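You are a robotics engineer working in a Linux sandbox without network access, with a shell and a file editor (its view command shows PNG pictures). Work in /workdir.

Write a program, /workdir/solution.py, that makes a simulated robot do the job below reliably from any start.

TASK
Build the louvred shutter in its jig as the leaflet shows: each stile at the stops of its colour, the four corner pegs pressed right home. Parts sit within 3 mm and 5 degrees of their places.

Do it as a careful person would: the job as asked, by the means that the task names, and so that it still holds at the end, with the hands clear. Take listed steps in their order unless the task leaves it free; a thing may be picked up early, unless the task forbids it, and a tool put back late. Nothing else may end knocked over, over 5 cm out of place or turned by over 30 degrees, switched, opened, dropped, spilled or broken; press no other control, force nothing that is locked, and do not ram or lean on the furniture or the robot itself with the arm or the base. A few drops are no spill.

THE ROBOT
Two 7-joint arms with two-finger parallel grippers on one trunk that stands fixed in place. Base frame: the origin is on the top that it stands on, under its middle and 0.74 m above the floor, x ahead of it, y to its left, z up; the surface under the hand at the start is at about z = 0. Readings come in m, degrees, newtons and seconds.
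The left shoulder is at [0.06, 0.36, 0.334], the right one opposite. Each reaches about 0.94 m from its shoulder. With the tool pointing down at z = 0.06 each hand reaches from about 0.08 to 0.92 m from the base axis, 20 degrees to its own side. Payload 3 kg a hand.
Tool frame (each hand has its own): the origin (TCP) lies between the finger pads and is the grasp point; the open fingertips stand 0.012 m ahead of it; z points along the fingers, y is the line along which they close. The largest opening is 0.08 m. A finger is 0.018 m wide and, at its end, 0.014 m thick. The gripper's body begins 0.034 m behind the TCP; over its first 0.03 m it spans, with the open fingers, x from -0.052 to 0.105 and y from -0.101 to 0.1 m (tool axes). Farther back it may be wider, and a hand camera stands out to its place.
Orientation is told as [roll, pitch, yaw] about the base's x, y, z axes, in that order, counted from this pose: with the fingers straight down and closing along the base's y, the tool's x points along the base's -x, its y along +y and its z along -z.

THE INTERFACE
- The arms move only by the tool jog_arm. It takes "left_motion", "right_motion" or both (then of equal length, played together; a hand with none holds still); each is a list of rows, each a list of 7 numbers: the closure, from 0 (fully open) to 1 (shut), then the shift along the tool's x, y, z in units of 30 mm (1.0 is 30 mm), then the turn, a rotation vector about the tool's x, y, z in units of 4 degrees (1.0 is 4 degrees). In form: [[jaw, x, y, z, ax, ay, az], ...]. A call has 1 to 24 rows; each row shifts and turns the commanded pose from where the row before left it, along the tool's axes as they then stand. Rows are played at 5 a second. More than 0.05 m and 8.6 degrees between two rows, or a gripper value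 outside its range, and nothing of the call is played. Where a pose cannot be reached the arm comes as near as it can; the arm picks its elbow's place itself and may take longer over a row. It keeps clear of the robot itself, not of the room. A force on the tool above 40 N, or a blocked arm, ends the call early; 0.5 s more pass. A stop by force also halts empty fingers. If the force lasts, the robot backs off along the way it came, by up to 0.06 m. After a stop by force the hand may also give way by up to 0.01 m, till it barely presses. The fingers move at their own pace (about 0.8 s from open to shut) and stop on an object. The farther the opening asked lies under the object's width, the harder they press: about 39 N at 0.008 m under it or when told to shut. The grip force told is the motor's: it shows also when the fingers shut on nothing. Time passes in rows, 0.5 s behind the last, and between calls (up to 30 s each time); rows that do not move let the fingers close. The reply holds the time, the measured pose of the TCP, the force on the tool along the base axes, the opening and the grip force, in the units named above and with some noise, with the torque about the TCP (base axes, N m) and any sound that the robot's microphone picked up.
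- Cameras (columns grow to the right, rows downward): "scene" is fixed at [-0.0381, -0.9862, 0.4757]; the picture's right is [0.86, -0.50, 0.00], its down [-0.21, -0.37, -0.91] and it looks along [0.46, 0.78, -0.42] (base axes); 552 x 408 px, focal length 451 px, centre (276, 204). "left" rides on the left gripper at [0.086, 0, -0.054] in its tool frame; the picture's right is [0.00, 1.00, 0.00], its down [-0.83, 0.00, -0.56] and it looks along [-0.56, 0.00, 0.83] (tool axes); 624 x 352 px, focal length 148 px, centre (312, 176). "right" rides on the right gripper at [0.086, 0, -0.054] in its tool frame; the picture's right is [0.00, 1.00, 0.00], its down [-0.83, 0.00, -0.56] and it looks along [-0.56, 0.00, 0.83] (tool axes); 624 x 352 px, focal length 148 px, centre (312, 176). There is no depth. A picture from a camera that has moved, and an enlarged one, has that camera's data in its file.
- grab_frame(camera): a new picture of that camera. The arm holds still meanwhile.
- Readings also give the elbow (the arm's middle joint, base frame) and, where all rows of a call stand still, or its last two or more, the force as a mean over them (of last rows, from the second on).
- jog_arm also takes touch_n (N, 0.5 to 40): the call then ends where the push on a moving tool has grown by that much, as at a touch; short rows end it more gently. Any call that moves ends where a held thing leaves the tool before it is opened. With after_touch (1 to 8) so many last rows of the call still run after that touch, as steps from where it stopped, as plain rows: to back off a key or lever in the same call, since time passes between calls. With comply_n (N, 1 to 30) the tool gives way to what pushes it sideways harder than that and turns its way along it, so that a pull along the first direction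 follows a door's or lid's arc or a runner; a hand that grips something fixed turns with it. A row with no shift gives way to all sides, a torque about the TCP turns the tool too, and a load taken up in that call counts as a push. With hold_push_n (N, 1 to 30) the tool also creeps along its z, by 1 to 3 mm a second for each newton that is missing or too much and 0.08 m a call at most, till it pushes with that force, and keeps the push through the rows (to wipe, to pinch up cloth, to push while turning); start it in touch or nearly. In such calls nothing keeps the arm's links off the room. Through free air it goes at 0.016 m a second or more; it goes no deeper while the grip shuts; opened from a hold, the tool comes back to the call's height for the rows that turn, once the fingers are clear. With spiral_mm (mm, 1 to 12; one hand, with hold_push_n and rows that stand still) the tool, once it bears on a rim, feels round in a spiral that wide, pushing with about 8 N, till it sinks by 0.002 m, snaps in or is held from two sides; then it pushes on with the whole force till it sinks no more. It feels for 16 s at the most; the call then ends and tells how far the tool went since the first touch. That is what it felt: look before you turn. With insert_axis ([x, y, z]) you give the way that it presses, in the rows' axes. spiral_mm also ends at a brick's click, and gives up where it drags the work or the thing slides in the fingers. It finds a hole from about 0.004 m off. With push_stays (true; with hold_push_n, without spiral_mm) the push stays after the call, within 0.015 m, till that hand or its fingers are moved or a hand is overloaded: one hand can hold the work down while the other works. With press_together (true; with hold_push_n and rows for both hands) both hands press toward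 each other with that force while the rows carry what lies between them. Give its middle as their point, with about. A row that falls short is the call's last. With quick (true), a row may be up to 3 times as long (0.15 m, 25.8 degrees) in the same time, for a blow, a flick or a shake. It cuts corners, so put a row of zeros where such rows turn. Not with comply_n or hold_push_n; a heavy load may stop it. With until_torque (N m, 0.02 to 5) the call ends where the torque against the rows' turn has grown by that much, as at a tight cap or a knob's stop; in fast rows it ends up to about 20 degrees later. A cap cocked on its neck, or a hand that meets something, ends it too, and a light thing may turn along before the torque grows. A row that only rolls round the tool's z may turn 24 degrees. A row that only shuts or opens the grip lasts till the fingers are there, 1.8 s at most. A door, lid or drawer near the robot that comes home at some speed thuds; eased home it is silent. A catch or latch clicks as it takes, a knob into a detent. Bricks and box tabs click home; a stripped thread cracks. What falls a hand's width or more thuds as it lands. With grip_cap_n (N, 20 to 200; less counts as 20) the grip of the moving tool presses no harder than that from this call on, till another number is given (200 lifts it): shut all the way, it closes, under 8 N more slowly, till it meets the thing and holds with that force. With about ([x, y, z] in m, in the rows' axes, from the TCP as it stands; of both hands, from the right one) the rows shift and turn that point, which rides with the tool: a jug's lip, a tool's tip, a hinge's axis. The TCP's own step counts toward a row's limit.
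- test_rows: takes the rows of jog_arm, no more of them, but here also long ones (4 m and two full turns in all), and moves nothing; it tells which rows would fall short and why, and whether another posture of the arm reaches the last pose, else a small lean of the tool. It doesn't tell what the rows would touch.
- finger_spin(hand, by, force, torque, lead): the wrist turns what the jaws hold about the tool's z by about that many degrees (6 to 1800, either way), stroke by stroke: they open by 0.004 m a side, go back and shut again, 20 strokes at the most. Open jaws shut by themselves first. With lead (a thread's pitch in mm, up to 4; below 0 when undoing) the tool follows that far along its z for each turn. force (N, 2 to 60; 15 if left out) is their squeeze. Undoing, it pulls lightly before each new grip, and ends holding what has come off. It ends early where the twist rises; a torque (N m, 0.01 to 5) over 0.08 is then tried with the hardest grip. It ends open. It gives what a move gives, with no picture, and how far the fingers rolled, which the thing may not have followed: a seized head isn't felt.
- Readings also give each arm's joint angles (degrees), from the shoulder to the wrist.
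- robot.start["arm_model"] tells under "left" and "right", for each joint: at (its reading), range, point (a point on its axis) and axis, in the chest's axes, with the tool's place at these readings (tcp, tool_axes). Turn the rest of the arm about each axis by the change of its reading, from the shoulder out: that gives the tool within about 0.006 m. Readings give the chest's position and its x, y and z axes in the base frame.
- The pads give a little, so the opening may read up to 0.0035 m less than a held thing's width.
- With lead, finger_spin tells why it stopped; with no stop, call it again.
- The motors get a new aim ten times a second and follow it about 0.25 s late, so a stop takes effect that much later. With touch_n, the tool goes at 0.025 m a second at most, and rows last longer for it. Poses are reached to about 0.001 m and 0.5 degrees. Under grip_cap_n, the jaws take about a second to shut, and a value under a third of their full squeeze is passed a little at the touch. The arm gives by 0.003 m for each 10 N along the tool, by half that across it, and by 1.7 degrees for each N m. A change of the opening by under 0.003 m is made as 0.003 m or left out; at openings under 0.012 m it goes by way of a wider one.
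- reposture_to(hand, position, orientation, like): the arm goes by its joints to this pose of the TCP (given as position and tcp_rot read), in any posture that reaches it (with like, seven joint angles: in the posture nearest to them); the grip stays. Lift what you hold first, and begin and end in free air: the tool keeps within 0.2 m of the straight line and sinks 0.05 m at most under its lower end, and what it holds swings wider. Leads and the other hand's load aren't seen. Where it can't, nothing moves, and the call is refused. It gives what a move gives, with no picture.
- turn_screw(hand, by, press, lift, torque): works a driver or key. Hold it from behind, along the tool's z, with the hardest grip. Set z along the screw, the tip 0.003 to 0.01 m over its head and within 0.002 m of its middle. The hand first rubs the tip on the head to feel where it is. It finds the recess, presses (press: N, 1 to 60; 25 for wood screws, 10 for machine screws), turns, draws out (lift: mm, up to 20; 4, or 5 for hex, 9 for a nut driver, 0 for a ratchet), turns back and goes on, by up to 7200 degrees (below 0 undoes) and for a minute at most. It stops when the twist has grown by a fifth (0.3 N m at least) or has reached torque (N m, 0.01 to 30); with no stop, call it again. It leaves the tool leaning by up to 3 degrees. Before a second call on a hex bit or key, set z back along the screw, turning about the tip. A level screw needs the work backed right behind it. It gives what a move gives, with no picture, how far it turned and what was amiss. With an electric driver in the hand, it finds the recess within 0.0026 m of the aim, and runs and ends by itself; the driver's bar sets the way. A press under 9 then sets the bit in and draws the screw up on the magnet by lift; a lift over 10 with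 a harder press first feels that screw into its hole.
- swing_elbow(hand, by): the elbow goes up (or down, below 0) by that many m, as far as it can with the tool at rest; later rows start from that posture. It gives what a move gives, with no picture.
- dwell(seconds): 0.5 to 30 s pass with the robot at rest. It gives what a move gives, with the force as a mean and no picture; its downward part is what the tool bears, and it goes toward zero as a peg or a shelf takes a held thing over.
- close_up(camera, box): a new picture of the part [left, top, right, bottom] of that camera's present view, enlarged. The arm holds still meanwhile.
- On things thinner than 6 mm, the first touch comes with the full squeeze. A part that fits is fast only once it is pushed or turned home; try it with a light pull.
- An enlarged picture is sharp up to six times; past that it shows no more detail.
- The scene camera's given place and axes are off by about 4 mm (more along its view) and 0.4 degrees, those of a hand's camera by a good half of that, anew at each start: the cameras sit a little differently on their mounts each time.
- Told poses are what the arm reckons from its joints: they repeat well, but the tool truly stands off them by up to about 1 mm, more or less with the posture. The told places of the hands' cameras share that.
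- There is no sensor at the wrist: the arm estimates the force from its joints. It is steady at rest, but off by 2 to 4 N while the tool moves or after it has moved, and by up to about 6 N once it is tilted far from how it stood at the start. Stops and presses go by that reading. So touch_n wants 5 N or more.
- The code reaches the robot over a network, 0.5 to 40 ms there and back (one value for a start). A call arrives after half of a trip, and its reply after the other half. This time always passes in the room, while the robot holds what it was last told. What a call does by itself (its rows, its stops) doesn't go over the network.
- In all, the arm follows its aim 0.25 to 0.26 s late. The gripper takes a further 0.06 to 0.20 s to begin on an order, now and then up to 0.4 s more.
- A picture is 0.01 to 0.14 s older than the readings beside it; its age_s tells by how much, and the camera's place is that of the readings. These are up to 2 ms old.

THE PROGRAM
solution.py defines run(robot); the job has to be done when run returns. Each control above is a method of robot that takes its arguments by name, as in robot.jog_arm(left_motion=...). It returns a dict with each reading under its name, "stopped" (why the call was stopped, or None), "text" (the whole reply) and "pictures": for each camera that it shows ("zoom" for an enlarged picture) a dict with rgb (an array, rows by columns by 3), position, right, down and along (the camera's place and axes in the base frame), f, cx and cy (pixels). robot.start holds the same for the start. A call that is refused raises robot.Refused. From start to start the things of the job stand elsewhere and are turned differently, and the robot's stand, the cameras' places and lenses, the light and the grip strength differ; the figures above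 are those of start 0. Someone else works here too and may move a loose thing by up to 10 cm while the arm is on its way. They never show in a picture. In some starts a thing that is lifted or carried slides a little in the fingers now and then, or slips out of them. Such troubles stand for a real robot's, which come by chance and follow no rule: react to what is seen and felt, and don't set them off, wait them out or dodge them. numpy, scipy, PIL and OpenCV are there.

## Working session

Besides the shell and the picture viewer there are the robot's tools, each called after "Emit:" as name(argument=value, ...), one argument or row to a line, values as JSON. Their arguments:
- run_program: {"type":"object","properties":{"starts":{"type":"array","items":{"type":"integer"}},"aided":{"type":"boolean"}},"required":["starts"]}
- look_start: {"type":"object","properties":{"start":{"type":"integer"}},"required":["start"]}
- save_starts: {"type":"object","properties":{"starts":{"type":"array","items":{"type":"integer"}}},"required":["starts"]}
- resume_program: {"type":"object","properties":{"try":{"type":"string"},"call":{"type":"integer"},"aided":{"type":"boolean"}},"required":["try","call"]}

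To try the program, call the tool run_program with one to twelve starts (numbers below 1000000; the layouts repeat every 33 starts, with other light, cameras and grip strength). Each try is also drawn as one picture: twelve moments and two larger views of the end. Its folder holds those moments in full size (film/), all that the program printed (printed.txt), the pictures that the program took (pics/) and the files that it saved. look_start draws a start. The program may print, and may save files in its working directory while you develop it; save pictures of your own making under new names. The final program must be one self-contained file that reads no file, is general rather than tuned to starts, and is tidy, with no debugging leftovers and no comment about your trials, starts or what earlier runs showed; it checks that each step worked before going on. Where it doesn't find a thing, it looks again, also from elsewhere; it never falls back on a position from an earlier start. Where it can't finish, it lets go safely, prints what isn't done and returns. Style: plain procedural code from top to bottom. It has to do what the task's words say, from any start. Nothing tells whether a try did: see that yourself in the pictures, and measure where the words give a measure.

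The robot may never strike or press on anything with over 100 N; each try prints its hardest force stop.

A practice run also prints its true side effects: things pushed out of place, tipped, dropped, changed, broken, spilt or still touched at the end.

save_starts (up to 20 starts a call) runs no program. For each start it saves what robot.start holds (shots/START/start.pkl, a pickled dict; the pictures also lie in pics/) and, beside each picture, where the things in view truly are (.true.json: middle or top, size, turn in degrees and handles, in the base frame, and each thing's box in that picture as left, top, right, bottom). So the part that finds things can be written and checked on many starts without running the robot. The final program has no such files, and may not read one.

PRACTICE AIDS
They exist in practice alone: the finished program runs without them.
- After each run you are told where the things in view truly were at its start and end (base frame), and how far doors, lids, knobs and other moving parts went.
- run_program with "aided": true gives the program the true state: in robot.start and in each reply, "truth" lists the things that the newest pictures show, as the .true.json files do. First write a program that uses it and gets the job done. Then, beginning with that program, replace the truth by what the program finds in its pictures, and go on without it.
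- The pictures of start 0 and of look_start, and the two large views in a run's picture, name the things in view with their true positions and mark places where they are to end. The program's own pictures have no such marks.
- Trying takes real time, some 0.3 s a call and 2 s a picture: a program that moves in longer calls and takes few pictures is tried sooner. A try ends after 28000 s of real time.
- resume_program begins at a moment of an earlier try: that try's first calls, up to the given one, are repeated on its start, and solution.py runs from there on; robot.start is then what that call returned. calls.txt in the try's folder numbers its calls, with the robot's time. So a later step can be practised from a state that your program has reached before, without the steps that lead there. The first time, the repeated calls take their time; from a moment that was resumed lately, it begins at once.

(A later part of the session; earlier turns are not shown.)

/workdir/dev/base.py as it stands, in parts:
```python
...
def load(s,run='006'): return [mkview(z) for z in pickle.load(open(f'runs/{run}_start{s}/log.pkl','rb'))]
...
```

```bash
cd /workdir && cat src/70_job.py; cat dev/hooks.py dev/sum.py dev/build.sh
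```

```text
# ---------------------------------------------------------------- the job

def pictures_of(robot, hand, part):
    """Pictures of the part and a margin round it: of each half by itself, if it is long."""
    hull = np.vstack([MODELS[part["kind"]]["hull"] + (x, 0, 0) for x in (-0.014, 0.014)])
    if part["kind"] == "peg":
        return [picture(robot, hand, apply(part["pose"], np.vstack([hull, hull[:, (1, 0, 2)]])), 5)]
    middle = apply(inverse(part["pose"]), tool_pose(hand)[:3, 3])[0].clip(-0.06, 0.06)
    return [picture(robot, hand, apply(part["pose"], hull[side * (hull[:, 0] - middle) > 0.015])) for side in (-1, 1)]


def track(views, part, spread, solids):
    """Fit the part anew, also trying further along its length. Tells whether it was recognised."""
    model, best = MODELS[part["kind"]], (None, 0.0)
    thin = part["kind"] in ("slat", "peg")
    reaches = (0.0025, 0.0015, 0.0007, 0.0005) if thin else (0.005, 0.003, 0.0015, 0.0007)
    for along in (0, -1, 1, -2, 2):
        found = fit(views, model, part["pose"] @ shift(along * 1.5 * reaches[0]), spread, reaches, solids)
        best = max(best, found, key=lambda item: item[1])
        if best[1] > 0.7:
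            break
    if best[1] > 0.45:
        part["pose"] = best[0]
    return best[1] > 0.45


def holds(hand, part):
    return -0.004 < NOW[hand + "_opening"] - MODELS[part["kind"]]["size"][1] < 0.002


def pick(robot, hand, part, grip):
    """Take the part and lift it. Tells whether the hand holds it."""
    model = MODELS[part["kind"]]
    make_room(robot, hand)
    unwind(robot, hand)
    JAWS[hand] = model["size"][1] + 0.012
    above = part["pose"] @ grip
    if travel(robot, hand, shift(z=max(0.035, 0.07 - above[2, 3])) @ above):
        return False
    spread = (0.005, 0.005, 0.0002, 3, 3, 2) if part["kind"] in ("slat", "peg") else (0.01, 0.01, 0.001, 0.2, 0.2, 3)
    if not track(pictures_of(robot, hand, part), part, spread, screens(part)):
        return False
    top = apply(part["pose"], (0, 0, model["size"][2] - 0.004))
    upright = shift(*top) @ turn("z", heading(part["pose"])) @ shift(z=0.004 - model["size"][2])
    if move(robot, hand, shift(z=0.021) @ upright @ grip, 0.005, touch_n=12):
        return False
    settle(robot, hand, shift(z=0.021) @ upright @ grip, 2)
    move(robot, hand, upright @ grip, 0.005, touch_n=12)
    if apart(tool_pose(hand), upright @ grip)[0] > 0.003:
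        return False
    set_jaws(robot, hand, 0.0)
    if not holds(hand, part):
        return False
    part["held"] = inverse(tool_pose(hand)) @ upright
    part["held"][1, 3] = 0.0
    move(robot, hand, shift(z=max(0.015, 0.05 - part["pose"][2, 3])) @ AIM[hand], 0.008)
    return holds(hand, part)


def sight_load(robot, hand, part):
    """Measure how the part sits in the fingers; gives the pictures, or None."""
    part["pose"] = tool_pose(hand) @ part["held"]
    views = pictures_of(robot, hand, part)
    spread = (0.004, 0.004, 0.005, 5, 5, 0) if part["kind"] == "peg" else (0.01, 0.001, 0.005, 0.5, 5, 0.5)
    if not holds(hand, part) or not track(views, part, spread, surroundings(part)):
        return None
    part["held"] = inverse(tool_pose(hand)) @ part["pose"]
    return views


def true_seat(hand, kind, seat, views):
    """The seat in the base frame: for a slat or a peg, as the pictures show its grooves or its hole."""
    seat = JIG[hand] @ seat
    if kind not in HOSTS:
        outward = (seat[:3, 3] - JIG[hand][:3, 3]) * (1, 1, 0)
        return shift(*(outward / np.linalg.norm(outward) * 0.0003)) @ seat
    marks = []
    for host in PARTS:
        if host["seat"] is not None and host["kind"] in HOSTS[kind]:
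            model, nominal = MODELS[host["kind"]], JIG[hand] @ SEATS[host["seat"]][1]
            along, across, _ = apply(inverse(nominal), seat[:3, 3])
            if abs(across) < 0.15:
                pose, backing = fit(views, model, nominal, (0.001, 0.001, 0.0005, 0.1, 0.05, 0.1),
                                    (0.0015, 0.001, 0.0005), surroundings(host))
                marks.append([apply(p, (along, 0, model["size"][2])) for p in (nominal, pose if backing > 0.4 else nominal)])
    before, after = np.array(marks).transpose(1, 0, 2)
    spin = np.cross(before[-1] - before[0], after[-1] - after[0]) / 0.194 ** 2
    return nudged(seat, np.r_[(after - before).mean(0), spin])


def feel_round(robot, hand, part, pressed):
    """Rub the lightly pressed part to all sides. Gives the sideways shift that frees it from what it met."""
    def feel(*places):
        play(robot, hand, [pressed @ shift(*place) @ inverse(part["held"]) for place in places for _ in range(2)])
        return (inverse(pressed) @ tool_pose(hand) @ part["held"])[:3, 3]

    free = np.zeros(3)
    for axis, stroke in enumerate(0.002 * np.eye(3)[:2]):
        high, low = feel(free + stroke, free - stroke, free + stroke)[axis], feel(free - stroke)[axis]
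        free[axis] = np.median([0, low + 0.0005, high - 0.0005]) if high - low > 0.001 else (low + high) / 2
    feel(free)
    return shift(*free)


def lower(robot, hand, part, goal, depth, enough):
    """Feed the part along the goal's z, feeling round where it catches. Tells whether it came within enough."""
    shorts = [1.0, 1.0]
    for _ in range(7):
        move(robot, hand, goal @ shift(z=depth) @ inverse(part["held"]), 0.003, touch_n=8)
        shorts.append((inverse(goal) @ tool_pose(hand) @ part["held"])[2, 3])
        if shorts[-1] < enough or shorts[-1] > shorts[-3] - 0.001 or not holds(hand, part):
            break
        goal = goal @ feel_round(robot, hand, part, goal @ shift(z=shorts[-1] - 0.0015))
    return shorts[-1] < enough and holds(hand, part)


def place(robot, hand, part, seat, way):
    """Carry the held part to its seat and feed it in. Tells whether it got there."""
    kind = part["kind"]
    run_in, depth, enough = FEEDS[kind]
    goal = entry(kind, JIG[hand] @ seat) @ way
    if travel(robot, hand, goal @ shift(z=run_in + 0.015) @ inverse(part["held"]), part):
        return False
    for _ in range(3):
        views = sight_load(robot, hand, part)
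        if views is None:
            return False
        goal = entry(kind, true_seat(hand, kind, seat, views)) @ way
        settle(robot, hand, goal @ shift(z=run_in) @ inverse(part["held"]))
        if lower(robot, hand, part, goal, depth, enough):
            if "stile" in kind:
                move(robot, hand, shift(*(0.0018 * np.sign(seat[0, 3]) * JIG[hand][:3, 0])) @ AIM[hand])
            let_go(robot, hand, goal[:3, 2])
            return True
        move(robot, hand, goal @ shift(z=run_in + 0.005) @ inverse(part["held"]), 0.008)
    return False


def let_go(robot, hand, away=(0, 0, 1)):
    if not JAWS[hand]:
        set_jaws(robot, hand, min(WIDE, max(0.013, NOW[hand + "_opening"] + 0.007)))
    move(robot, hand, shift(*np.multiply(away, 0.04)) @ AIM[hand], 0.008)


def put_back(robot, hand, part, pose):
    """Set the held part down where it was taken."""
    if not travel(robot, hand, shift(z=0.05) @ pose @ inverse(part["held"]), part):
        settle(robot, hand, AIM[hand], 2)
    move(robot, hand, shift(z=0.012 - AIM[hand][2, 3]) @ AIM[hand], 0.004, touch_n=10)


def press_peg(robot, hand, seat):
    """Press the peg with the shut fingers, firmly and straight. Tells whether it sank to its full depth."""
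    top = apply(JIG[hand] @ seat, (0, 0, 0.06))
    poses = [pointing(top, polar(hand, shift(*top))[1], pitch) @ shift(z=-0.012) for pitch in (0, 6, 12)]
    home = next((pose for pose in poses if reachable(hand, shift(z=0.04) @ pose)), poses[-1])
    JAWS[hand] = 0.0
    if travel(robot, hand, shift(z=0.04) @ home):
        return False
    settle(robot, hand, shift(z=0.025) @ home, 1)
    idle = np.array(NOW[hand + "_force"])
    if move(robot, hand, shift(z=-0.005) @ home, 0.002, touch_n=8):
        for _ in range(16):
            push = NOW[hand + "_force"] - idle
            height = tool_pose(hand)[2, 3] - home[2, 3]
            if push[2] > (27 if height < 0.0015 else 34) or height < -0.003:
                break
            step = np.r_[0.00007 * push[:2], -np.clip((31 - push[2]) * 0.0003, 0.001, 0.003)]
            if play(robot, hand, [shift(*(step * share)) @ AIM[hand] for share in (0.5, 1, 1, 1)]):
                break
    height = tool_pose(hand)[2, 3] - home[2, 3]
    move(robot, hand, shift(z=0.04) @ home, 0.008)
    return -0.003 < height < 0.0018


def sits(robot, hand, part, seat):
    """Look at the part in the jig and tell whether it is in its seat."""
    kind, nominal = part["kind"], JIG[hand] @ seat
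    middle = (0, 0, MODELS[kind]["size"][2] / 2)
    model, spread = ("louvre", (0, 0, 0.005, 0, 3, 0)) if kind == "slat" else (kind, (0.003, 0.003, 0.005, 2, 2, 2))
    JAWS[hand] = WIDE
    for yaw, pitch in ((0, 34), (50, 22)):
        part["pose"] = nominal
        if look_from(robot, hand, apply(nominal, middle), 0.2, -yaw * SIDE[hand], pitch):
            views = pictures_of(robot, hand, part)
            goal = true_seat(hand, kind, seat, views)
            pose, backing = fit(views, MODELS[model], goal, spread, (0.003, 0.0015, 0.0007), surroundings(part))
            distance, angle = apart(pose @ shift(*middle), goal @ shift(*middle))
            if backing > 0.5 and distance < 0.0028 and angle < 2.5:
                return True
    return False


def install(robot, number):
    """Bring a part to this seat, beginning anew after each mishap. Tells whether it sits there."""
    kind, seat = SEATS[number]
    for _ in range(6):
        loose = sorted((part for part in PARTS if part["kind"] == kind and part["seat"] is None),
                       key=lambda part: apart(part["pose"], JIG["left"])[0])
        part, choice = next(((part, choice) for part in loose for choice in [choose_grip(part, seat)] if choice), (None, None))
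        if part is None:
            return False
        hand, grip, way = choice
        lifted, origin = pick(robot, hand, part, grip), part["pose"]
        if lifted and place(robot, hand, part, seat, way):
            part["pose"] = JIG[hand] @ seat
            if press_peg(robot, hand, seat) if kind == "peg" else sits(robot, hand, part, seat):
                part["seat"] = number
                return True
            return False
        else:
            if lifted and holds(hand, part):
                put_back(robot, hand, part, origin)
            if lifted:
                part["pose"] = shift(z=0) @ tool_pose(hand) @ part["held"]
                part["pose"][2, 3] = 0.0
            let_go(robot, hand)
        JAWS[hand] = WIDE
        search(robot, part)
    return False


def run(robot):
    wake(robot)
    trouble = find_everything(robot)
    if trouble:
        print(trouble)
        return
    for number, (kind, seat) in enumerate(SEATS):
        if not install(robot, number):
            print("failed", number, kind)
            break
    for hand in SIDE:
        park(robot, hand)




# ======== dev hooks
import pickle, time, os, traceback
np.set_printoptions(precision=1, suppress=True, linewidth=200)
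_F = open('out.txt', 'w'); _N = [0]; _D = [0]; _VIEWS = {}; _FITS = []
def _six(T): return '[' + ' '.join('%.1f' % v for v in np.r_[T[:3, 3] * 1000, Rotation.from_matrix(T[:3, :3]).as_euler('xyz', degrees=True)]) + ']'
def _d(A, B): return '(' + ' '.join('%.1f' % v for v in difference(A, B) * np.r_[[1000] * 3, [57.3] * 3]) + ')'
def _P(*a): print('%d %.0fs' % (_N[0], NOW.get('time_s', 0)), ' ' * _D[0], *a, file=_F, flush=True)
def _s(a):
    if isinstance(a, np.ndarray) and a.shape == (4, 4): return _six(a @ DOWN if a[2, 2] < -0.3 else a)
    if isinstance(a, dict): return a['kind'] + _six(a['pose']) if 'kind' in a else 'v%s' % a.get('id')
    if isinstance(a, (tuple, list)): return '<' + ','.join(_s(x) for x in a[:6]) + '>'
    if isinstance(a, float): return '%.4f' % a
    return '' if isinstance(a, _R) else str(a)[:110]
class _R:
    def __init__(s, r): s._r = r; s.start = r.start; s.Refused = r.Refused
    def __getattr__(s, n):
        def f(**k):
            _N[0] += 1; r = getattr(s._r, n)(**k)
            for l in r['text'].split('\n'):
                if not l.startswith(('left', 'right', 'chest', 'time_s', 'taken', 'stopped in', 'truth', 'hardest press', 'stops so far')) and 'times; it has' not in l: _P('TEXT', l[:200])
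            return r
        return f
def _wrap(name):
    f = globals()[name]
    def g(*a, **k):
        _P('>' + name, *[_s(x) for x in a]); _D[0] += 1
        try: r = f(*a, **k)
        finally: _D[0] -= 1
        _P('<' + name, _s(r), *([np.round(NOW[a[1] + '_joint angles'])] if name == 'unwind' else [])); return r
    globals()[name] = g
for _n in 'pick place unwind sits put_back choose_grip survey find_jig find_leaflet calibrate recover install inspect search press_peg push_slat hand_over'.split():
    if _n in globals(): _wrap(_n)
_play = play
def play(robot, hand, poses, **o):
    r = _play(robot, hand, poses, **o)
    if len(poses) > 3 or r: _P('play', hand[0], len(poses), _six(poses[-1] @ DOWN), 'err', _d(poses[-1], tool_pose(hand)), 'F', NOW[hand + '_force'], 'o %.1f' % (NOW[hand + '_opening'] * 1000), o or '', (r or '').replace('the force on the tool changed by as much as was asked','TOUCH').split(';')[0][:90], 'q%s' % np.round(NOW[hand + '_joint angles']).astype(int) if len(poses) > 14 and not o else '')
    return r
_settle = settle
def settle(robot, hand, goal, *a):
    r = _settle(robot, hand, goal, *a); _P('settled', _d(goal, tool_pose(hand))); return r
_travel = travel
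def travel(robot, hand, goal, *a, **k):
    r = _travel(robot, hand, goal, *a, **k)
    if r: _P('TRAVELFAIL', r, _s(goal))
    return r
_picture = picture
def picture(robot, hand, *a, **k):
    v = _picture(robot, hand, *a, **k); v['id'] = _N[0]
    _VIEWS[v['id']] = dict(v, image=cv2.imencode('.jpg', v['image'].clip(0, 255).astype(np.uint8), [1, 95])[1], parts=[dict(p) for p in PARTS]); return v
_fit = fit
def fit(views, model, guess, spread, reaches, solids=(), **k):
    r = _fit(views, model, guess, spread, reaches, solids, **k); name = [n for n in MODELS if MODELS[n] is model][0]
    _P('fit#%d' % len(_FITS), name, [v['id'] for v in views], _six(r[0]), 'd', _d(guess, r[0]), 'sup %.2f' % r[1])
    _FITS.append(([v['id'] for v in views], name, guess, spread, reaches, [np.float32(s) for s in solids], r[0])); return r
_run = run
def run(robot):
    t = time.process_time()
    try: _run(_R(robot))
    except Exception: _P(traceback.format_exc()); raise
    finally:
        for h in JIG: _P('JIG', h, _six(JIG[h]), _six(MOUNT[h]))
        _P('END cpu %.0f' % (time.process_time() - t))
        pickle.dump(dict(views=_VIEWS, fits=_FITS, state={n: globals()[n] for n in 'LENS MOUNT GAIN SHOULDER JIG PARTS FIXED'.split()}), open('log.pkl', 'wb'))
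# compact summary of runs
import sys,re,glob
for d in [x for a in sys.argv[1:] for x in sorted(glob.glob(f'runs/{a}*'))]:
    print('==',d,open(d+'/printed.txt').read().strip()[-200:])
    ctx='';out=[]
    for l in open(d+'/out.txt'):
        l=l.rstrip();n=l.split()[0] if l else ''
        m=re.search(r'>install +(\d+)',l)
        if m: ctx=m.group(1)
        if re.search(r'<(pick|place|sits|install|calibrate|press_peg) (False|None)|<choose_grip None|TRAVELFAIL|TEXT(?! heard: snap)|Error|NOTE',l): out.append(f'[{ctx}]@{n} '+' '.join(l.split()[2:])[:70])
        elif 'stopped in' in l and 'TOUCH' not in l or 'fell short' in l: out.append(f'[{ctx}]@{n} '+re.search(r'play . \d+',l).group(0)+' '+(l.split('stopped in')[-1][:75] if 'stopped' in l else 'SHORT'))
    print('   '+' | '.join(out)[:1100])
cd /workdir; cat src/*.py > solution.py; [ "$1" = final ] || cat dev/hooks.py $@ >> solution.py; python3 -c "compile(open('solution.py').read(),'s','exec')"
```

```bash
cd /workdir && ls runs | tail -12; ls dev; cat dev/base.py dev/ed.py dev/mkres.sh dev/sf.py; sed -n 1,200p runs/014*29*/out.txt | awk '$1>=85' | cut -c1-200 | head -90
```

```text
011_start2
012_start0
013_start0
013_start2
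013_start3
013_start4
014_start14
014_start16
014_start19
014_start20
014_start23
014_start29
_state.py
base.py
build.sh
bundle.py
c.py
col.py
e1.py
ed.py
hooks.py
jig0.py
jig1.py
jig2.py
kin.py
lib0.py
mkres.sh
mont.py
mounts.pkl
parts1.py
parts2.py
res.py
sf.py
show.py
sum.py
t1.py
t2.py
t3.py
tile.py
tr.py
wall.py
import os;os.environ['OPENBLAS_NUM_THREADS']='1'
import cv2,numpy as np,pickle,time,json
from scipy.spatial.transform import Rotation
np.set_printoptions(precision=2,suppress=True,linewidth=170)
exec(open('dev/show.py').read())
import glob
for _f in sorted(glob.glob('src/*.py')): exec(compile(open(_f).read(),_f,'exec'))
MOUNT.update(left=np.eye(4),right=np.eye(4))
def six(T): return np.r_[T[:3,3]*1000,Rotation.from_matrix(T[:3,:3]).as_euler('xyz',degrees=True)]
def mkview(z):
    T=np.eye(4);T[:3,:3]=Rotation.from_matrix(np.c_[z['right'],z['down'],z['along']]).as_matrix();T[:3,3]=z['position']
    tool=np.eye(4);tool[:3,3],tool[:3,:3]=z['tool']
    return dict(told=T,hand=z['hand'],f=z['f'],centre=np.array([z['cx'],z['cy']])-0.5,image=cv2.GaussianBlur(z['rgb'].astype(np.float32),(0,0),0.7),tool=tool,opening=z['opening'],tag=z['tag'])
def draw(view,items,solids=(),k=1):
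    im=cv2.resize(view['image'].clip(0,255).astype(np.uint8),None,fx=k,fy=k,interpolation=cv2.INTER_CUBIC)
    for model,pose in items:
        P=apply(pose,model['points']);s=in_sight(view,P,placed(model['solids'],pose)+list(solids))
        for u,v in (project(view,P[s])+0.5)*k-0.5: cv2.circle(im,(int(u*16),int(v*16)),14,(0,255,255),-1,cv2.LINE_AA,4)
    return im
def load(s,run='006'): return [mkview(z) for z in pickle.load(open(f'runs/{run}_start{s}/log.pkl','rb'))]
def loadrun(d):
    L=pickle.load(open(glob.glob(f'runs/{d}/log.pkl')[0],'rb'))
    for n,v in L['state'].items():
        g=globals()[n]; g.clear(); (g.update if isinstance(g,dict) else g.extend)(v)
    return L
def getview(L,i): v=dict(L['views'][i]);v['image']=np.float32(cv2.imdecode(v['image'],1));return v
import glob
def rep(a,b,cnt=1):
    fs=[f for f in glob.glob('/workdir/src/*.py')+['/workdir/dev/hooks.py'] if a in open(f).read()]
    n=sum(open(f).read().count(a) for f in fs)
    assert n==cnt,(n,a)
    for f in fs:
        s=open(f).read();open(f,'w').write(s.replace(a,b))
def fn(name,new):
    import re
    for f in sorted(glob.glob('/workdir/src/*.py')):
        s=open(f).read();m=re.search(r'^def %s\(.*?(?=^\S|\Z)'%name,s.replace('\ndef %s('%name,'\ndef %s('%name),re.S|re.M) if ('def %s('%name) in s else None
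        if m:
            i=m.start();m2=re.search(r'^\S',s[i+3:].split('\n',1)[1],re.M)
            j=len(s) if not m2 else i+3+len(s[i+3:].split('\n',1)[0])+1+m2.start()
            open(f,'w').write(s[:i]+(new.strip('\n')+'\n\n\n' if new.strip() else '')+s[j:]);return
    raise KeyError(name)
# mkres.sh RUN exp.py : solution.py = src + hooks + state of RUN + experiment (defines _run)
cd /workdir; python3 - "$1" > dev/_state.py <<'P'
import pickle,base64,sys
print('_STATE=%r'%base64.b64encode(pickle.dumps(pickle.load(open(f'runs/{sys.argv[1]}/log.pkl','rb'))['state'])))
P
sh dev/build.sh dev/res.py dev/_state.py $2
# sf.py RUN f12 v30 ... : draw fits / views
exec(open('dev/base.py').read())
L=loadrun(sys.argv[1]);ims=[]
for a in sys.argv[2:]:
    if a[0]=='v': ims.append(lab(draw(getview(L,int(a[1:])),[]),a));continue
    ids,name,guess,spread,reaches,solids,T=L['fits'][int(a[1:])]
    for i in ids:
        v=getview(L,i);m=MODELS[name]
        if 'outline' in m: m=m['outline'](apply(inverse(T),camera(v)[:3,3]))
        ims.append(lab(draw(v,[(m,T)],solids),f'{a} v{i}'))
tile(ims,'v/a.png',min(3,len(ims)) if len(ims)!=4 else 2,1 if len(ims)<=4 else 0.8)
85 103s   fit#33 slat [85] [367.0 449.6 8.0 0.0 -0.0 158.6] d (1.7 0.4 -0.0 -0.0 0.0 -1.4) sup 0.26
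85 103s   >unwind  left
85 103s   <unwind None [  2. -11. -24. 131. -16.  91. -17.]
86 108s   play l 7 [420.0 520.0 320.0 0.0 15.0 0.0] err (-0.7 -0.2 0.4 -0.2 0.0 -0.0) F [-0.7, 2.4, -1.8] o 80.0   
87 110s   play r 7 [438.5 -529.4 306.6 0.0 34.0 0.0] err (0.4 0.8 -0.6 0.0 -0.1 0.2) F [1.8, 0.7, -0.9] o 80.0   
89 110s   fit#34 slat [89] [291.4 -348.7 8.2 0.0 0.0 -0.0] d (-0.6 1.3 0.2 0.0 0.0 -0.0) sup 0.85
90 110s   fit#35 slat [90] [291.2 -416.6 8.1 0.0 0.0 -0.0] d (-0.8 0.9 0.1 0.0 0.0 -0.0) sup 0.66
91 110s   fit#36 slat [91] [291.5 -314.9 8.2 0.0 0.0 -0.1] d (-0.5 0.6 0.2 0.0 0.0 -0.1) sup 0.69
92 110s   fit#37 slat [92] [291.4 -382.7 8.2 -0.0 0.0 -0.0] d (-0.6 0.3 0.2 -0.0 0.0 -0.0) sup 0.62
92 110s  <survey None
92 110s  >install  0
92 110s   >choose_grip blue stile[298.7 251.3 -0.1 0.0 0.0 -176.3] [97.0 0.0 12.0 0.0 0.0 -90.0]
92 110s   <choose_grip <left,[-17.5 0.0 31.8 0.0 -12.0 0.0],[0.0 0.0 0.0 0.0 0.0 0.0]>
92 110s   >pick  left blue stile[298.7 251.3 -0.1 0.0 0.0 -176.3] [-17.5 0.0 31.8 0.0 -12.0 0.0]
92 110s    >unwind  right
92 110s    <unwind None [ -6.  -1. -13. 122. -11.  92. -16.]
93 116s    play r 7 [420.0 -520.0 320.0 0.0 15.0 0.0] err (-0.1 0.3 -0.8 -0.1 0.1 0.1) F [0.9, -0.1, -3.4] o 80.0   
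93 116s    >unwind  left
93 116s    <unwind None [  5. -19. -25. 137. -13.  76. -13.]
95 122s    play l 28 [316.2 252.4 70.0 0.0 -12.0 -176.3] err (-0.2 -0.3 0.9 0.0 -0.2 0.2) F [0.3, 2.3, 0.8] o 48.0   q[  77   -2  -56  170    9   22 -163]
97 122s    fit#38 blue stile [96, 97] [298.6 251.2 -0.2 0.1 0.1 -176.3] d (-0.2 -0.0 -0.1 -0.0 -0.1 0.1) sup 0.98
98 125s    play l 8 [316.0 252.4 52.6 0.0 -12.0 -176.3] err (-0.6 -0.1 0.8 0.0 -0.2 0.2) F [0.1, 2.2, -1.0] o 48.0 {'touch_n': 12}  
101 128s    settled (0.4 -0.6 -0.2 0.1 0.1 -0.2)
102 130s    play l 9 [316.0 252.4 31.6 0.0 -12.0 -176.3] err (-0.1 0.3 0.1 0.1 0.1 -0.2) F [-0.2, 0.8, -0.8] o 48.0 {'touch_n': 12}  
103 132s    play l 4 [316.0 252.4 31.6 0.0 -12.0 -176.3] err (-0.2 0.3 -0.0 -0.0 0.1 -0.2) F [-0.7, 0.8, -0.6] o 35.8   
104 134s    play l 11 [316.0 252.4 81.8 0.0 -12.0 -176.3] err (-0.1 0.7 -0.3 0.1 0.0 -0.2) F [-1.4, 0.4, -2.8] o 35.8   
104 134s   <pick True
104 134s   >place  left blue stile[298.6 251.2 -0.2 0.1 0.1 -176.3] [97.0 0.0 12.0 0.0 0.0 -90.0] [0.0 0.0 0.0 0.0 0.0 0.0]
105 140s    play l 24 [432.2 47.3 109.9 0.1 -12.1 -90.3] err (-0.3 0.5 -0.2 -0.0 0.2 -0.3) F [-1.9, 0.7, -1.1] o 35.8   q[ 92  20 -49 140  56  29 -95]
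107 140s    fit#39 blue stile [106, 107] [432.1 29.2 77.9 0.4 -0.1 -90.4] d (0.4 -1.3 0.0 -0.1 -0.5 0.0) sup 0.89
108 142s    play l 6 [432.4 48.5 94.9 -0.4 -12.0 -90.2] err (0.1 0.1 0.0 0.1 0.2 -0.2) F [-1.7, 0.4, -0.4] o 35.8   
108 142s    settled (0.1 0.1 0.0 0.1 0.2 -0.2)
109 145s    play l 22 [432.4 48.6 42.9 -0.4 -12.0 -90.2] err (-1.1 -1.4 25.4 0.2 0.3 -0.2) F [-1.8, -3.5, 0.2] o 35.8 {'touch_n': 8} stopped in row 12 (left hand): TOUCH 
110 147s    play l 6 [432.4 46.5 66.7 -0.4 -12.0 -90.2] err (0.1 0.8 1.0 -0.3 -0.2 0.2) F [-7.8, -1.9, 5.5] o 35.8   
112 150s    play l 6 [434.4 47.2 66.8 -0.4 -12.0 -90.2] err (-1.8 0.4 1.2 -0.3 -0.0 0.1) F [-10.0, -3.7, 5.1] o 35.8   
115 152s    play l 12 [432.6 47.2 42.9 -0.4 -12.0 -90.2] err (-0.1 1.2 25.8 -0.3 -0.1 0.1) F [-3.3, -2.6, -0.6] o 35.8 {'touch_n': 8} stopped in row 3 (left hand): TOUCH 
116 154s    play l 6 [432.6 45.2 67.3 -0.4 -12.0 -90.2] err (-0.2 1.9 0.6 0.1 -0.1 0.1) F [-7.3, 2.5, 5.0] o 35.8   
118 157s    play l 6 [434.6 47.2 67.3 -0.4 -12.0 -90.2] err (-2.0 -0.1 0.7 0.2 0.2 0.2) F [-12.9, -0.2, 6.4] o 35.8   
121 160s    play l 13 [432.6 47.2 42.9 -0.4 -12.0 -90.2] err (-0.1 0.1 25.1 0.2 -0.1 0.1) F [-6.0, -0.2, 0.6] o 35.8 {'touch_n': 8} stopped in row 3 (left hand): TOUCH 
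122 162s    play l 8 [432.4 48.5 99.9 -0.4 -12.0 -90.2] err (0.8 0.9 -0.5 -0.1 0.1 0.0) F [-1.3, -0.3, -3.3] o 35.8   
124 162s    fit#40 blue stile [123, 124] [433.5 38.6 70.3 0.2 3.3 -90.0] d (0.3 7.8 2.7 3.4 -0.2 0.1) sup 0.33
124 162s    fit#41 blue stile [123, 124] [433.6 39.0 69.8 0.4 3.7 -90.0] d (0.3 0.7 2.3 3.8 -0.4 0.0) sup 0.35
124 162s    fit#42 blue stile [123, 124] [433.3 31.3 69.1 0.2 3.9 -90.1] d (0.1 8.0 1.4 4.0 -0.2 -0.0) sup 0.35
124 162s    fit#43 blue stile [123, 124] [433.3 47.1 70.0 0.2 4.3 -89.9] d (0.1 1.3 2.4 4.4 -0.2 0.1) sup 0.38
124 162s    fit#44 blue stile [123, 124] [433.2 30.8 69.0 0.0 3.8 -90.3] d (-0.1 15.0 1.4 3.9 -0.1 -0.3) sup 0.36
124 162s   <place False
124 162s   >put_back  left blue stile[433.2 30.8 67.6 0.0 -0.1 -90.1] [298.6 251.2 -0.2 0.1 0.1 -176.3]
125 167s    play l 23 [317.0 252.5 81.7 -0.4 -11.9 -176.4] err (1.0 1.4 7.5 -0.1 -0.0 -0.1) F [0.0, 0.6, 0.1] o 0.0  stopped in row 21 (left hand): the held thing left the tool q[  72  -10  -56  170  
125 167s    TRAVELFAIL stopped in row 21 (left hand): the held thing left the tool; the commanded pose is now the measured one [317.0 252.5 81.7 -0.4 -11.9 -176.4]
126 170s    play l 24 [318.0 253.9 12.0 -0.3 -11.9 -176.6] err (-0.2 0.3 36.9 0.0 0.0 0.0) F [-1.5, 0.6, -0.4] o 0.0 {'touch_n': 10} stopped in row 13 (left hand): the force on the tool passed its lim
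126 170s   <put_back None
127 172s   play l 4 [317.8 254.2 48.9 -0.3 -11.9 -176.6] err (0.0 0.0 0.1 0.0 -0.1 -0.0) F [-1.3, 0.4, -0.9] o 13.0   
128 174s   play l 10 [317.8 254.2 88.9 -0.3 -11.9 -176.6] err (-0.6 0.0 -0.1 0.0 -0.1 -0.0) F [0.6, 1.1, -2.1] o 13.0   
128 174s   >search  blue stile[299.4 252.9 0.0 0.2 0.1 -176.4]
128 174s    >survey  <<left,0.2994,0.2529>,<left,0.3794,0.1529>,<left,0.3200,0.4000>,<left,0.4600,0.4200>,<right,0.3000,-0.3800>,<right,0.5500,-0.3800>>
130 181s     play l 31 [377.2 253.2 307.8 0.0 34.0 0.0] err (-0.8 -0.3 0.5 0.1 0.0 0.0) F [1.5, 1.6, -2.0] o 79.6   q[ 24 -14 -10 136   6  91  14]
132 181s     fit#45 red stile [132] [347.7 328.5 0.2 0.0 -0.0 -0.0] d (-0.6 0.7 0.2 0.0 -0.0 -0.0) sup 0.84
133 185s     play l 8 [457.2 153.2 307.8 0.0 34.0 0.0] err (-0.8 -0.5 1.0 0.1 0.0 0.0) F [-1.4, 2.4, -0.2] o 79.6   
135 188s     play l 12 [397.8 400.3 307.8 0.0 34.0 0.0] err (-0.6 -0.1 0.0 0.1 0.0 0.0) F [1.0, 0.7, -0.3] o 79.6   
137 191s     play l 8 [537.8 420.3 307.8 0.0 34.0 0.0] err (-0.7 -0.1 0.5 0.1 0.0 0.0) F [-2.8, 0.5, 0.0] o 79.6   
138 191s     >unwind  left
138 191s     <unwind None [ 11.  12. -18. 106.  -1.  97.  -8.]
139 194s     play l 9 [420.0 520.0 320.0 0.0 15.0 0.0] err (-0.9 -0.3 0.3 0.1 -0.0 -0.0) F [0.8, 1.5, -1.0] o 79.6   
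140 197s     play r 9 [378.5 -379.4 306.6 0.0 34.0 0.0] err (-0.1 0.6 -0.9 0.0 -0.1 0.3) F [-0.3, 0.1, 0.0] o 80.0   
142 200s     play r 9 [563.9 -379.4 307.9 0.0 22.0 0.0] err (-0.5 1.4 -1.3 -0.2 0.2 0.3) F [-0.1, 0.8, -0.2] o 80.0   
144 204s     play r 12 [498.5 -99.4 306.6 0.0 34.0 0.0] err (-1.6 1.0 -1.2 -0.2 0.1 0.0) F [2.1, -0.6, -0.9] o 80.0   
145 204s     >unwind  right
145 204s     <unwind None [ 16.  14.  10. 103.  12.  94.  24.]
146 209s     play r 17 [420.0 -520.0 320.0 0.0 15.0 0.0] err (0.2 0.9 -0.7 -0.1 0.2 -0.1) F [-0.5, -0.6, -0.6] o 80.0   q[ -8 -18 -13 137  -9  75 -16]
147 211s     play l 7 [377.8 550.3 307.8 0.0 34.0 0.0] err (-0.7 -0.3 0.5 -0.1 -0.4 -0.0) F [1.3, 1.6, -1.8] o 79.6   
148 211s     >unwind  left
148 211s     <unwind None [  6. -11. -28. 132. -16.  91. -16.]
149 213s     play l 7 [420.0 520.0 320.0 0.0 15.0 0.0] err (-0.7 0.0 0.4 -0.1 0.0 -0.1) F [-0.8, 1.3, -0.7] o 79.6   
150 215s     play r 7 [438.5 -529.4 306.6 0.0 34.0 0.0] err (0.3 1.2 -0.4 -0.1 -0.0 0.2) F [1.4, -0.2, -2.1] o 80.0   
152 218s     play r 10 [621.8 -449.4 303.5 0.0 16.0 0.0] err (0.5 1.7 -1.0 -0.3 0.3 0.1) F [0.7, -1.3, -1.8] o 80.0   
153 218s     >unwind  right
153 218s     <unwind None [ -2.  15.  -7. 101.  -1.  80.  -8.]
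154 222s     play r 10 [420.0 -520.0 320.0 0.0 15.0 0.0] err (0.2 1.1 -1.2 0.1 0.2 0.2) F [1.9, 0.5, -1.3] o 80.0   
155 224s     play l 9 [580.8 480.3 304.4 0.0 16.0 0.0] err (-0.4 -0.5 0.7 -0.1 -0.3 0.0) F [-1.0, 1.9, 0.2] o 79.6   
157 228s     play l 12 [437.8 250.3 307.8 0.0 34.0 0.0] err (-0.7 -0.3 0.7 -0.2 -0.2 0.1) F [3.2, 3.6, -1.1] o 79.6   
158 228s     >unwind  left
158 228s     <unwind None [ 23.  -4. -11. 125.   6.  92.  11.]
159 231s     play l 11 [420.0 520.0 320.0 0.0 15.0 0.0] err (-0.4 -0.3 0.5 -0.1 -0.2 -0.1) F [0.7, -0.6, -0.3] o 79.6   
160 234s     play r 12 [378.5 -249.4 306.6 0.0 34.0 0.0] err (-0.4 0.5 -0.8 -0.2 -0.1 0.2) F [0.0, -0.8, 0.5] o 80.0   
161 234s     >unwind  right
161 234s     <unwind None [  7. -14.   7. 136.   9.  91.  11.]
162 238s     play r 12 [420.0 -520.0 320.0 0.0 15.0 0.0] err (-0.1 1.1 -1.3 -0.2 -0.0 0.3) F [0.8, 0.4, -0.1] o 80.0   
163 242s     play l 18 [297.8 50.3 307.8 0.0 34.0 0.0] err (-0.4 -0.3 1.0 -0.2 -0.1 0.1) F [0.9, 1.5, -1.3] o 79.6   q[ 36 -10   5 133  23  84  34]
164 242s    <survey None
164 242s   <search None
```

```bash
cd /workdir && grep -n "leaflet" runs/014*/out.txt | grep fit | cut -c1-170; ls runs/014_start29/ runs/014_start29/film; python3 - <<'P'
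import json,glob
for s in range(33):
    fs=glob.glob(f'shots/{s}/pics/*scene*.true.json') or glob.glob(f'shots/{s}/*scene*.true.json')
    t=json.load(open(fs[0]))
    if s==0: print(str(t)[:1500])
    break
P
awk '$1>=125 && $1<=140' runs/014_start20/out.txt | cut -c1-220
```

```text
runs/014_start14/out.txt:12:9 11s   fit#1 leaflet [9] [557.5 49.0 0.1 0.0 -0.0 0.0] d (-0.5 2.0 0.1 0.0 -0.0 0.0) sup 0.85
runs/014_start16/out.txt:10:9 10s   fit#1 leaflet [9] [564.8 48.7 0.3 -0.0 -0.0 0.6] d (0.8 -1.3 0.3 -0.0 -0.0 0.6) sup 1.00
runs/014_start19/out.txt:11:9 10s   fit#1 leaflet [9] [475.6 8.8 0.8 -0.0 -0.0 -1.6] d (-2.8 0.8 0.8 -0.0 -0.0 0.4) sup 0.89
runs/014_start20/out.txt:11:9 11s   fit#1 leaflet [9] [488.4 29.0 1.5 0.0 -0.0 -4.1] d (0.8 0.0 1.5 0.0 -0.0 -0.1) sup 1.00
runs/014_start23/out.txt:10:9 10s   fit#1 leaflet [9] [544.8 -5.5 0.2 -0.0 -0.0 5.8] d (-0.5 1.9 0.2 -0.0 -0.0 -0.2) sup 1.00
runs/014_start29/out.txt:12:9 11s   fit#1 leaflet [9] [538.2 1.8 -0.0 -0.0 0.0 -4.9] d (2.0 -4.8 -0.0 -0.0 0.0 1.1) sup 0.86
runs/014_start29/:
calls.txt
film
film.png
log.pkl
out.txt
pics
printed.txt
solution.py

runs/014_start29/film:
00_0s.png
01_18s.png
02_32s.png
03_50s.png
04_76s.png
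05_94s.png
06_108s.png
07_130s.png
08_157s.png
09_191s.png
10_215s.png
11_247s.png
{'time_s': 0.0, 'things': [{'name': 'front shutter stile', 'centre': [0.34, 0.339, 0.018], 'size': [0.34, 0.036, 0.035], 'yaw': 2.0, 'tilt': 0, 'foot_top_z': [0.0, 0.035], 'box': [142, 140, 210, 158]}, {'name': 'cover strip', 'centre': [0.372, 0.414, 0.005], 'size': [0.34, 0.036, 0.01], 'yaw': -3.0, 'tilt': 0, 'foot_top_z': [0.0, 0.01], 'box': [141, 140, 217, 151]}, {'name': 'shutter rail', 'centre': [0.575, -0.397, 0.023], 'size': [0.04, 0.23, 0.045], 'yaw': 51.0, 'tilt': 0, 'foot_top_z': [0.0, 0.045], 'box': [328, 218, 445, 252]}, {'name': 'back shutter stile', 'centre': [0.318, 0.262, 0.018], 'size': [0.34, 0.036, 0.035], 'yaw': 0.0, 'tilt': 0, 'foot_top_z': [0.0, 0.035], 'box': [144, 148, 203, 172]}, {'name': 'cover strip', 'centre': [0.403, 0.502, 0.005], 'size': [0.34, 0.036, 0.01], 'yaw': 5.0, 'tilt': 0, 'foot_top_z': [0.0, 0.01], 'box': [140, 131, 213, 148]}, {'name': 'shutter rail', 'centre': [0.251, -0.56, 0.023], 'size': [0.04, 0.23, 0.045], 'yaw': 94.0, 'tilt': 0, 'foot_top_z': [0.0, 0.045], 'box': [218, 295, 363, 385]}, {'name': 'louvre slat', 'centre': [0.29, -0.213, 0.023], 'size': [0.006, 0.174, 0.03], 'yaw': -90.0, 'tilt': 0, 'foot_top_z': [0.008, 0.038], 'box': [181, 214, 259, 246]}, {'name': 'louvre slat', 'centre': [0.29, -0.247, 0.023], 'size': [0.006, 0.174, 0.03], 'yaw': -90.0, 'tilt': 0, 'foot_top_z': [0.008, 0.038], 'box': [187, 220, 267, 254]}, {'name': 'louvre slat', 'centre': [0.29, -0.281, 0.023], 'size': [0.006, 0.174, 0.03], 'yaw': -90.0, 'tilt'
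125 182s    settled (-0.4 -0.3 0.1 -0.1 -0.2 -0.1)
126 185s    play l 22 [237.5 15.6 41.5 0.0 0.1 -89.8] err (-0.2 1.4 25.4 -0.1 -0.3 -0.1) F [-0.3, 0.7, -2.4] o 35.8 {'touch_n': 8} stopped in row 12 (left hand): TOUCH 
127 186s    play l 6 [237.6 13.6 65.4 0.0 0.1 -89.8] err (-0.3 2.7 0.9 0.5 0.1 -0.1) F [-0.9, 12.2, 3.6] o 35.8   
129 189s    play l 6 [239.5 16.5 65.4 0.0 0.1 -89.8] err (-0.2 -0.6 1.1 0.3 0.1 -0.1) F [-0.8, 1.3, 1.9] o 35.8   
132 192s    play l 12 [237.5 16.5 41.5 0.0 0.1 -89.8] err (-0.3 -0.3 24.8 0.3 0.1 0.0) F [0.2, 0.3, -3.0] o 35.8 {'touch_n': 8} stopped in row 3 (left hand): TOUCH 
133 193s    play l 6 [237.6 14.5 64.9 0.0 0.1 -89.8] err (-0.5 1.7 1.8 0.2 0.1 -0.1) F [-0.5, -0.4, -2.9] o 35.8  stopped in row 2 (left hand): the force on the tool passed its limit at 40 N (the readings 
135 195s    play l 6 [239.6 16.8 64.9 0.0 0.1 -89.8] err (-1.0 0.6 0.2 -0.0 -0.1 -0.4) F [-2.9, 4.2, -2.2] o 35.8   
138 198s    play l 12 [237.7 16.8 41.5 0.0 0.1 -89.8] err (0.4 0.2 20.9 -0.1 -0.1 0.0) F [-1.3, -0.4, -2.1] o 35.8 {'touch_n': 8} stopped in row 4 (left hand): TOUCH 
139 200s    play l 6 [237.7 14.8 60.9 0.0 0.1 -89.8] err (-0.1 2.1 0.1 0.2 0.0 0.0) F [-0.9, 8.5, 2.0] o 35.8   
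```

```bash
cd /workdir && awk '$1>=95 && $1<=160' runs/014_start20/out.txt | cut -c1-200 | grep -v unwind; python3 dev/sf.py 014_start29 f39 f40
```

```text
95 133s    fit#29 blue stile [94, 95] [430.6 30.4 77.7 -0.0 -0.1 -89.5] d (-0.4 -0.1 0.1 -0.0 -0.1 0.0) sup 0.87
96 135s    play l 6 [431.9 16.3 93.5 -0.1 0.1 -89.9] err (0.1 -0.4 0.4 -0.1 -0.1 0.1) F [-0.9, 0.2, -2.7] o 35.8   
99 138s    settled (0.1 -0.2 -0.1 -0.2 -0.1 0.1)
100 143s    play l 22 [431.9 16.3 41.5 -0.1 0.1 -89.9] err (0.0 0.0 1.0 -0.2 -0.1 0.1) F [-0.1, -0.1, -1.6] o 35.8 {'touch_n': 8} stopped in row 22 (left hand): TOUCH 
102 146s    play l 4 [433.7 16.3 42.5 -0.0 -0.1 -89.8] err (-1.5 -0.3 -0.2 -0.0 -0.0 -0.1) F [0.0, 0.3, 0.1] o 42.8   
103 148s    play l 9 [433.8 16.3 82.5 -0.0 -0.1 -89.8] err (-0.4 -0.0 -0.1 -0.0 -0.0 -0.1) F [-0.9, -1.5, -0.2] o 42.8   
103 148s   <place True
103 148s   >sits  left blue stile[431.1 31.2 11.7 -0.1 -0.0 -89.6] [97.0 0.0 12.0 0.0 0.0 -90.0]
104 152s    play l 17 [447.2 31.7 142.8 0.0 22.0 0.0] err (0.1 -0.5 0.0 0.0 -0.2 0.1) F [-0.5, -0.2, -0.5] o 79.8   q[ 47  19 -10 122  19  59  24]
106 152s    fit#30 blue stile [105, 106] [431.5 30.2 11.7 -0.0 0.1 -89.7] d (0.1 -1.0 -0.0 0.1 -0.1 -0.0) sup 0.86
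106 152s   <sits True
106 152s  <install True
106 152s  >install  1
106 152s   >choose_grip red stile[377.6 335.8 -0.2 0.0 0.0 -0.3] [-97.0 0.0 12.0 0.0 0.0 -90.0]
106 152s   <choose_grip <left,[14.5 0.0 31.0 0.0 0.0 0.0],[0.0 0.0 0.0 0.0 0.0 0.0]>
106 152s   >pick  left red stile[377.6 335.8 -0.2 0.0 0.0 -0.3] [14.5 0.0 31.0 0.0 0.0 0.0]
107 156s    play l 14 [392.1 335.7 70.0 0.0 0.0 -0.3] err (-0.3 0.4 0.8 0.1 -0.0 -0.1) F [0.1, -1.5, -0.9] o 47.7   
109 156s    fit#31 red stile [108, 109] [376.6 336.1 -0.2 0.0 -0.1 -0.2] d (-0.9 0.3 0.1 -0.0 -0.1 0.1) sup 0.93
110 158s    play l 8 [391.1 336.1 51.8 0.0 0.0 -0.2] err (-0.1 0.0 0.6 0.1 -0.0 -0.2) F [0.7, 0.0, 0.6] o 47.7 {'touch_n': 12}  
113 161s    settled (0.0 0.1 -0.5 0.1 -0.0 -0.2)
114 163s    play l 9 [391.1 336.1 30.8 0.0 0.0 -0.2] err (0.3 -0.1 -0.1 0.1 -0.0 -0.2) F [-0.6, -0.4, 0.3] o 47.7 {'touch_n': 12}  
115 165s    play l 4 [391.1 336.1 30.8 0.0 0.0 -0.2] err (0.3 -0.2 -0.1 0.1 -0.0 -0.3) F [-1.0, -0.3, 0.1] o 35.8   
116 168s    play l 11 [391.1 336.1 81.0 0.0 0.0 -0.2] err (-0.3 0.4 -0.2 0.1 -0.0 -0.2) F [0.0, -0.5, -2.6] o 35.8   
116 168s   <pick True
116 168s   >place  left red stile[376.6 336.1 -0.2 0.0 -0.1 -0.2] [-97.0 0.0 12.0 0.0 0.0 -90.0] [0.0 0.0 0.0 0.0 0.0 0.0]
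118 175s    play l 27 [237.2 15.2 108.9 0.0 -0.0 -89.9] err (-0.8 0.9 -0.0 -0.2 0.1 0.0) F [-0.4, 0.1, -0.9] o 35.8   q[ 72   1  -9 159   1  20 -28]
120 175s    fit#32 red stile [119, 120] [235.6 30.2 78.4 -0.2 -0.3 -89.7] d (-0.7 -0.6 0.4 -0.1 0.0 -0.1) sup 0.91
121 177s    play l 6 [237.6 15.6 93.5 0.0 0.1 -89.8] err (-0.9 0.7 0.4 -0.0 -0.2 -0.1) F [-0.6, 0.0, -1.7] o 35.8   
125 182s    settled (-0.4 -0.3 0.1 -0.1 -0.2 -0.1)
126 185s    play l 22 [237.5 15.6 41.5 0.0 0.1 -89.8] err (-0.2 1.4 25.4 -0.1 -0.3 -0.1) F [-0.3, 0.7, -2.4] o 35.8 {'touch_n': 8} stopped in row 12 (left hand): TOUCH 
127 186s    play l 6 [237.6 13.6 65.4 0.0 0.1 -89.8] err (-0.3 2.7 0.9 0.5 0.1 -0.1) F [-0.9, 12.2, 3.6] o 35.8   
129 189s    play l 6 [239.5 16.5 65.4 0.0 0.1 -89.8] err (-0.2 -0.6 1.1 0.3 0.1 -0.1) F [-0.8, 1.3, 1.9] o 35.8   
132 192s    play l 12 [237.5 16.5 41.5 0.0 0.1 -89.8] err (-0.3 -0.3 24.8 0.3 0.1 0.0) F [0.2, 0.3, -3.0] o 35.8 {'touch_n': 8} stopped in row 3 (left hand): TOUCH 
133 193s    play l 6 [237.6 14.5 64.9 0.0 0.1 -89.8] err (-0.5 1.7 1.8 0.2 0.1 -0.1) F [-0.5, -0.4, -2.9] o 35.8  stopped in row 2 (left hand): the force on the tool passed its limit at 40 N (the read
135 195s    play l 6 [239.6 16.8 64.9 0.0 0.1 -89.8] err (-1.0 0.6 0.2 -0.0 -0.1 -0.4) F [-2.9, 4.2, -2.2] o 35.8   
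138 198s    play l 12 [237.7 16.8 41.5 0.0 0.1 -89.8] err (0.4 0.2 20.9 -0.1 -0.1 0.0) F [-1.3, -0.4, -2.1] o 35.8 {'touch_n': 8} stopped in row 4 (left hand): TOUCH 
139 200s    play l 6 [237.7 14.8 60.9 0.0 0.1 -89.8] err (-0.1 2.1 0.1 0.2 0.0 0.0) F [-0.9, 8.5, 2.0] o 35.8   
141 203s    play l 6 [239.7 17.4 60.9 0.0 0.1 -89.8] err (-0.6 -0.5 0.2 0.1 -0.1 -0.1) F [-1.6, 2.5, -1.4] o 35.8   
144 207s    play l 11 [237.7 17.3 41.5 0.0 0.1 -89.8] err (-0.1 -1.3 1.3 0.2 -0.1 -0.1) F [0.1, -3.4, 0.6] o 35.8 {'touch_n': 8}  
146 210s    play l 4 [235.9 17.3 41.5 0.0 0.1 -89.8] err (1.4 -1.3 1.5 0.1 -0.2 -0.2) F [0.4, 0.2, 0.2] o 42.8   
147 213s    play l 9 [236.0 17.3 81.5 0.0 0.1 -89.8] err (-0.3 -0.1 -0.2 0.1 -0.2 -0.2) F [0.1, -0.9, -0.7] o 42.8   
147 213s   <place True
147 213s   >sits  left red stile[237.1 29.9 12.0 -0.1 -0.0 -89.6] [-97.0 0.0 12.0 0.0 0.0 -90.0]
148 216s    play l 17 [276.5 30.4 137.2 0.0 34.0 0.0] err (0.4 -1.0 -0.2 0.0 0.1 0.0) F [-1.8, 1.4, 0.8] o 79.8   q[ 65   8 -17 140  31  61  25]
150 216s    fit#33 red stile [149, 150] [237.0 30.6 12.1 -0.0 0.2 -89.7] d (0.2 0.6 0.0 0.2 -0.0 -0.0) sup 0.93
150 216s   <sits True
150 216s  <install True
150 216s  >install  2
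150 216s   >choose_grip rail[430.8 -316.6 -0.4 -0.0 -0.0 95.0] [0.0 150.0 12.0 0.0 0.0 0.0]
150 216s   <choose_grip <right,[0.0 0.0 40.0 0.0 0.0 0.0],[0.0 0.0 0.0 0.0 0.0 180.0]>
150 216s   >pick  right rail[430.8 -316.6 -0.4 -0.0 -0.0 95.0] [0.0 0.0 40.0 0.0 0.0 0.0]
151 221s    play l 19 [420.0 520.0 320.0 0.0 15.0 0.0] err (-0.5 -1.0 1.3 0.2 0.2 0.0) F [0.1, 0.1, 0.4] o 79.8   q[ 32 -27 -48 136 -23  80  -3]
152 225s    play r 17 [430.8 -316.6 74.6 -0.0 -0.0 95.0] err (0.5 -1.1 -0.7 -0.0 -0.1 -0.3) F [-2.3, 1.1, 1.3] o 51.9   q[ 20   7 -11 160   7  13 -93]
154 225s    fit#34 rail [153, 154] [430.5 -316.0 0.0 -0.0 -0.1 95.0] d (-0.3 0.5 0.5 0.1 0.0 -0.0) sup 0.93
155 227s    play r 7 [430.5 -316.1 61.0 0.0 0.0 95.0] err (0.3 -0.7 -0.3 0.0 -0.1 -0.3) F [-2.5, 0.8, 2.8] o 51.9 {'touch_n': 12}  
158 230s    settled (0.7 0.6 0.6 -0.2 0.3 0.2)
159 233s    play r 9 [430.5 -316.1 40.0 0.0 0.0 95.0] err (-0.0 0.4 0.2 -0.2 0.3 0.2) F [-1.9, 0.5, 1.0] o 51.9 {'touch_n': 12}  
160 234s    play r 4 [430.5 -316.1 40.0 0.0 0.0 95.0] err (-0.0 0.4 0.3 -0.2 0.3 0.2) F [-2.8, 1.4, 0.9] o 39.9   
```

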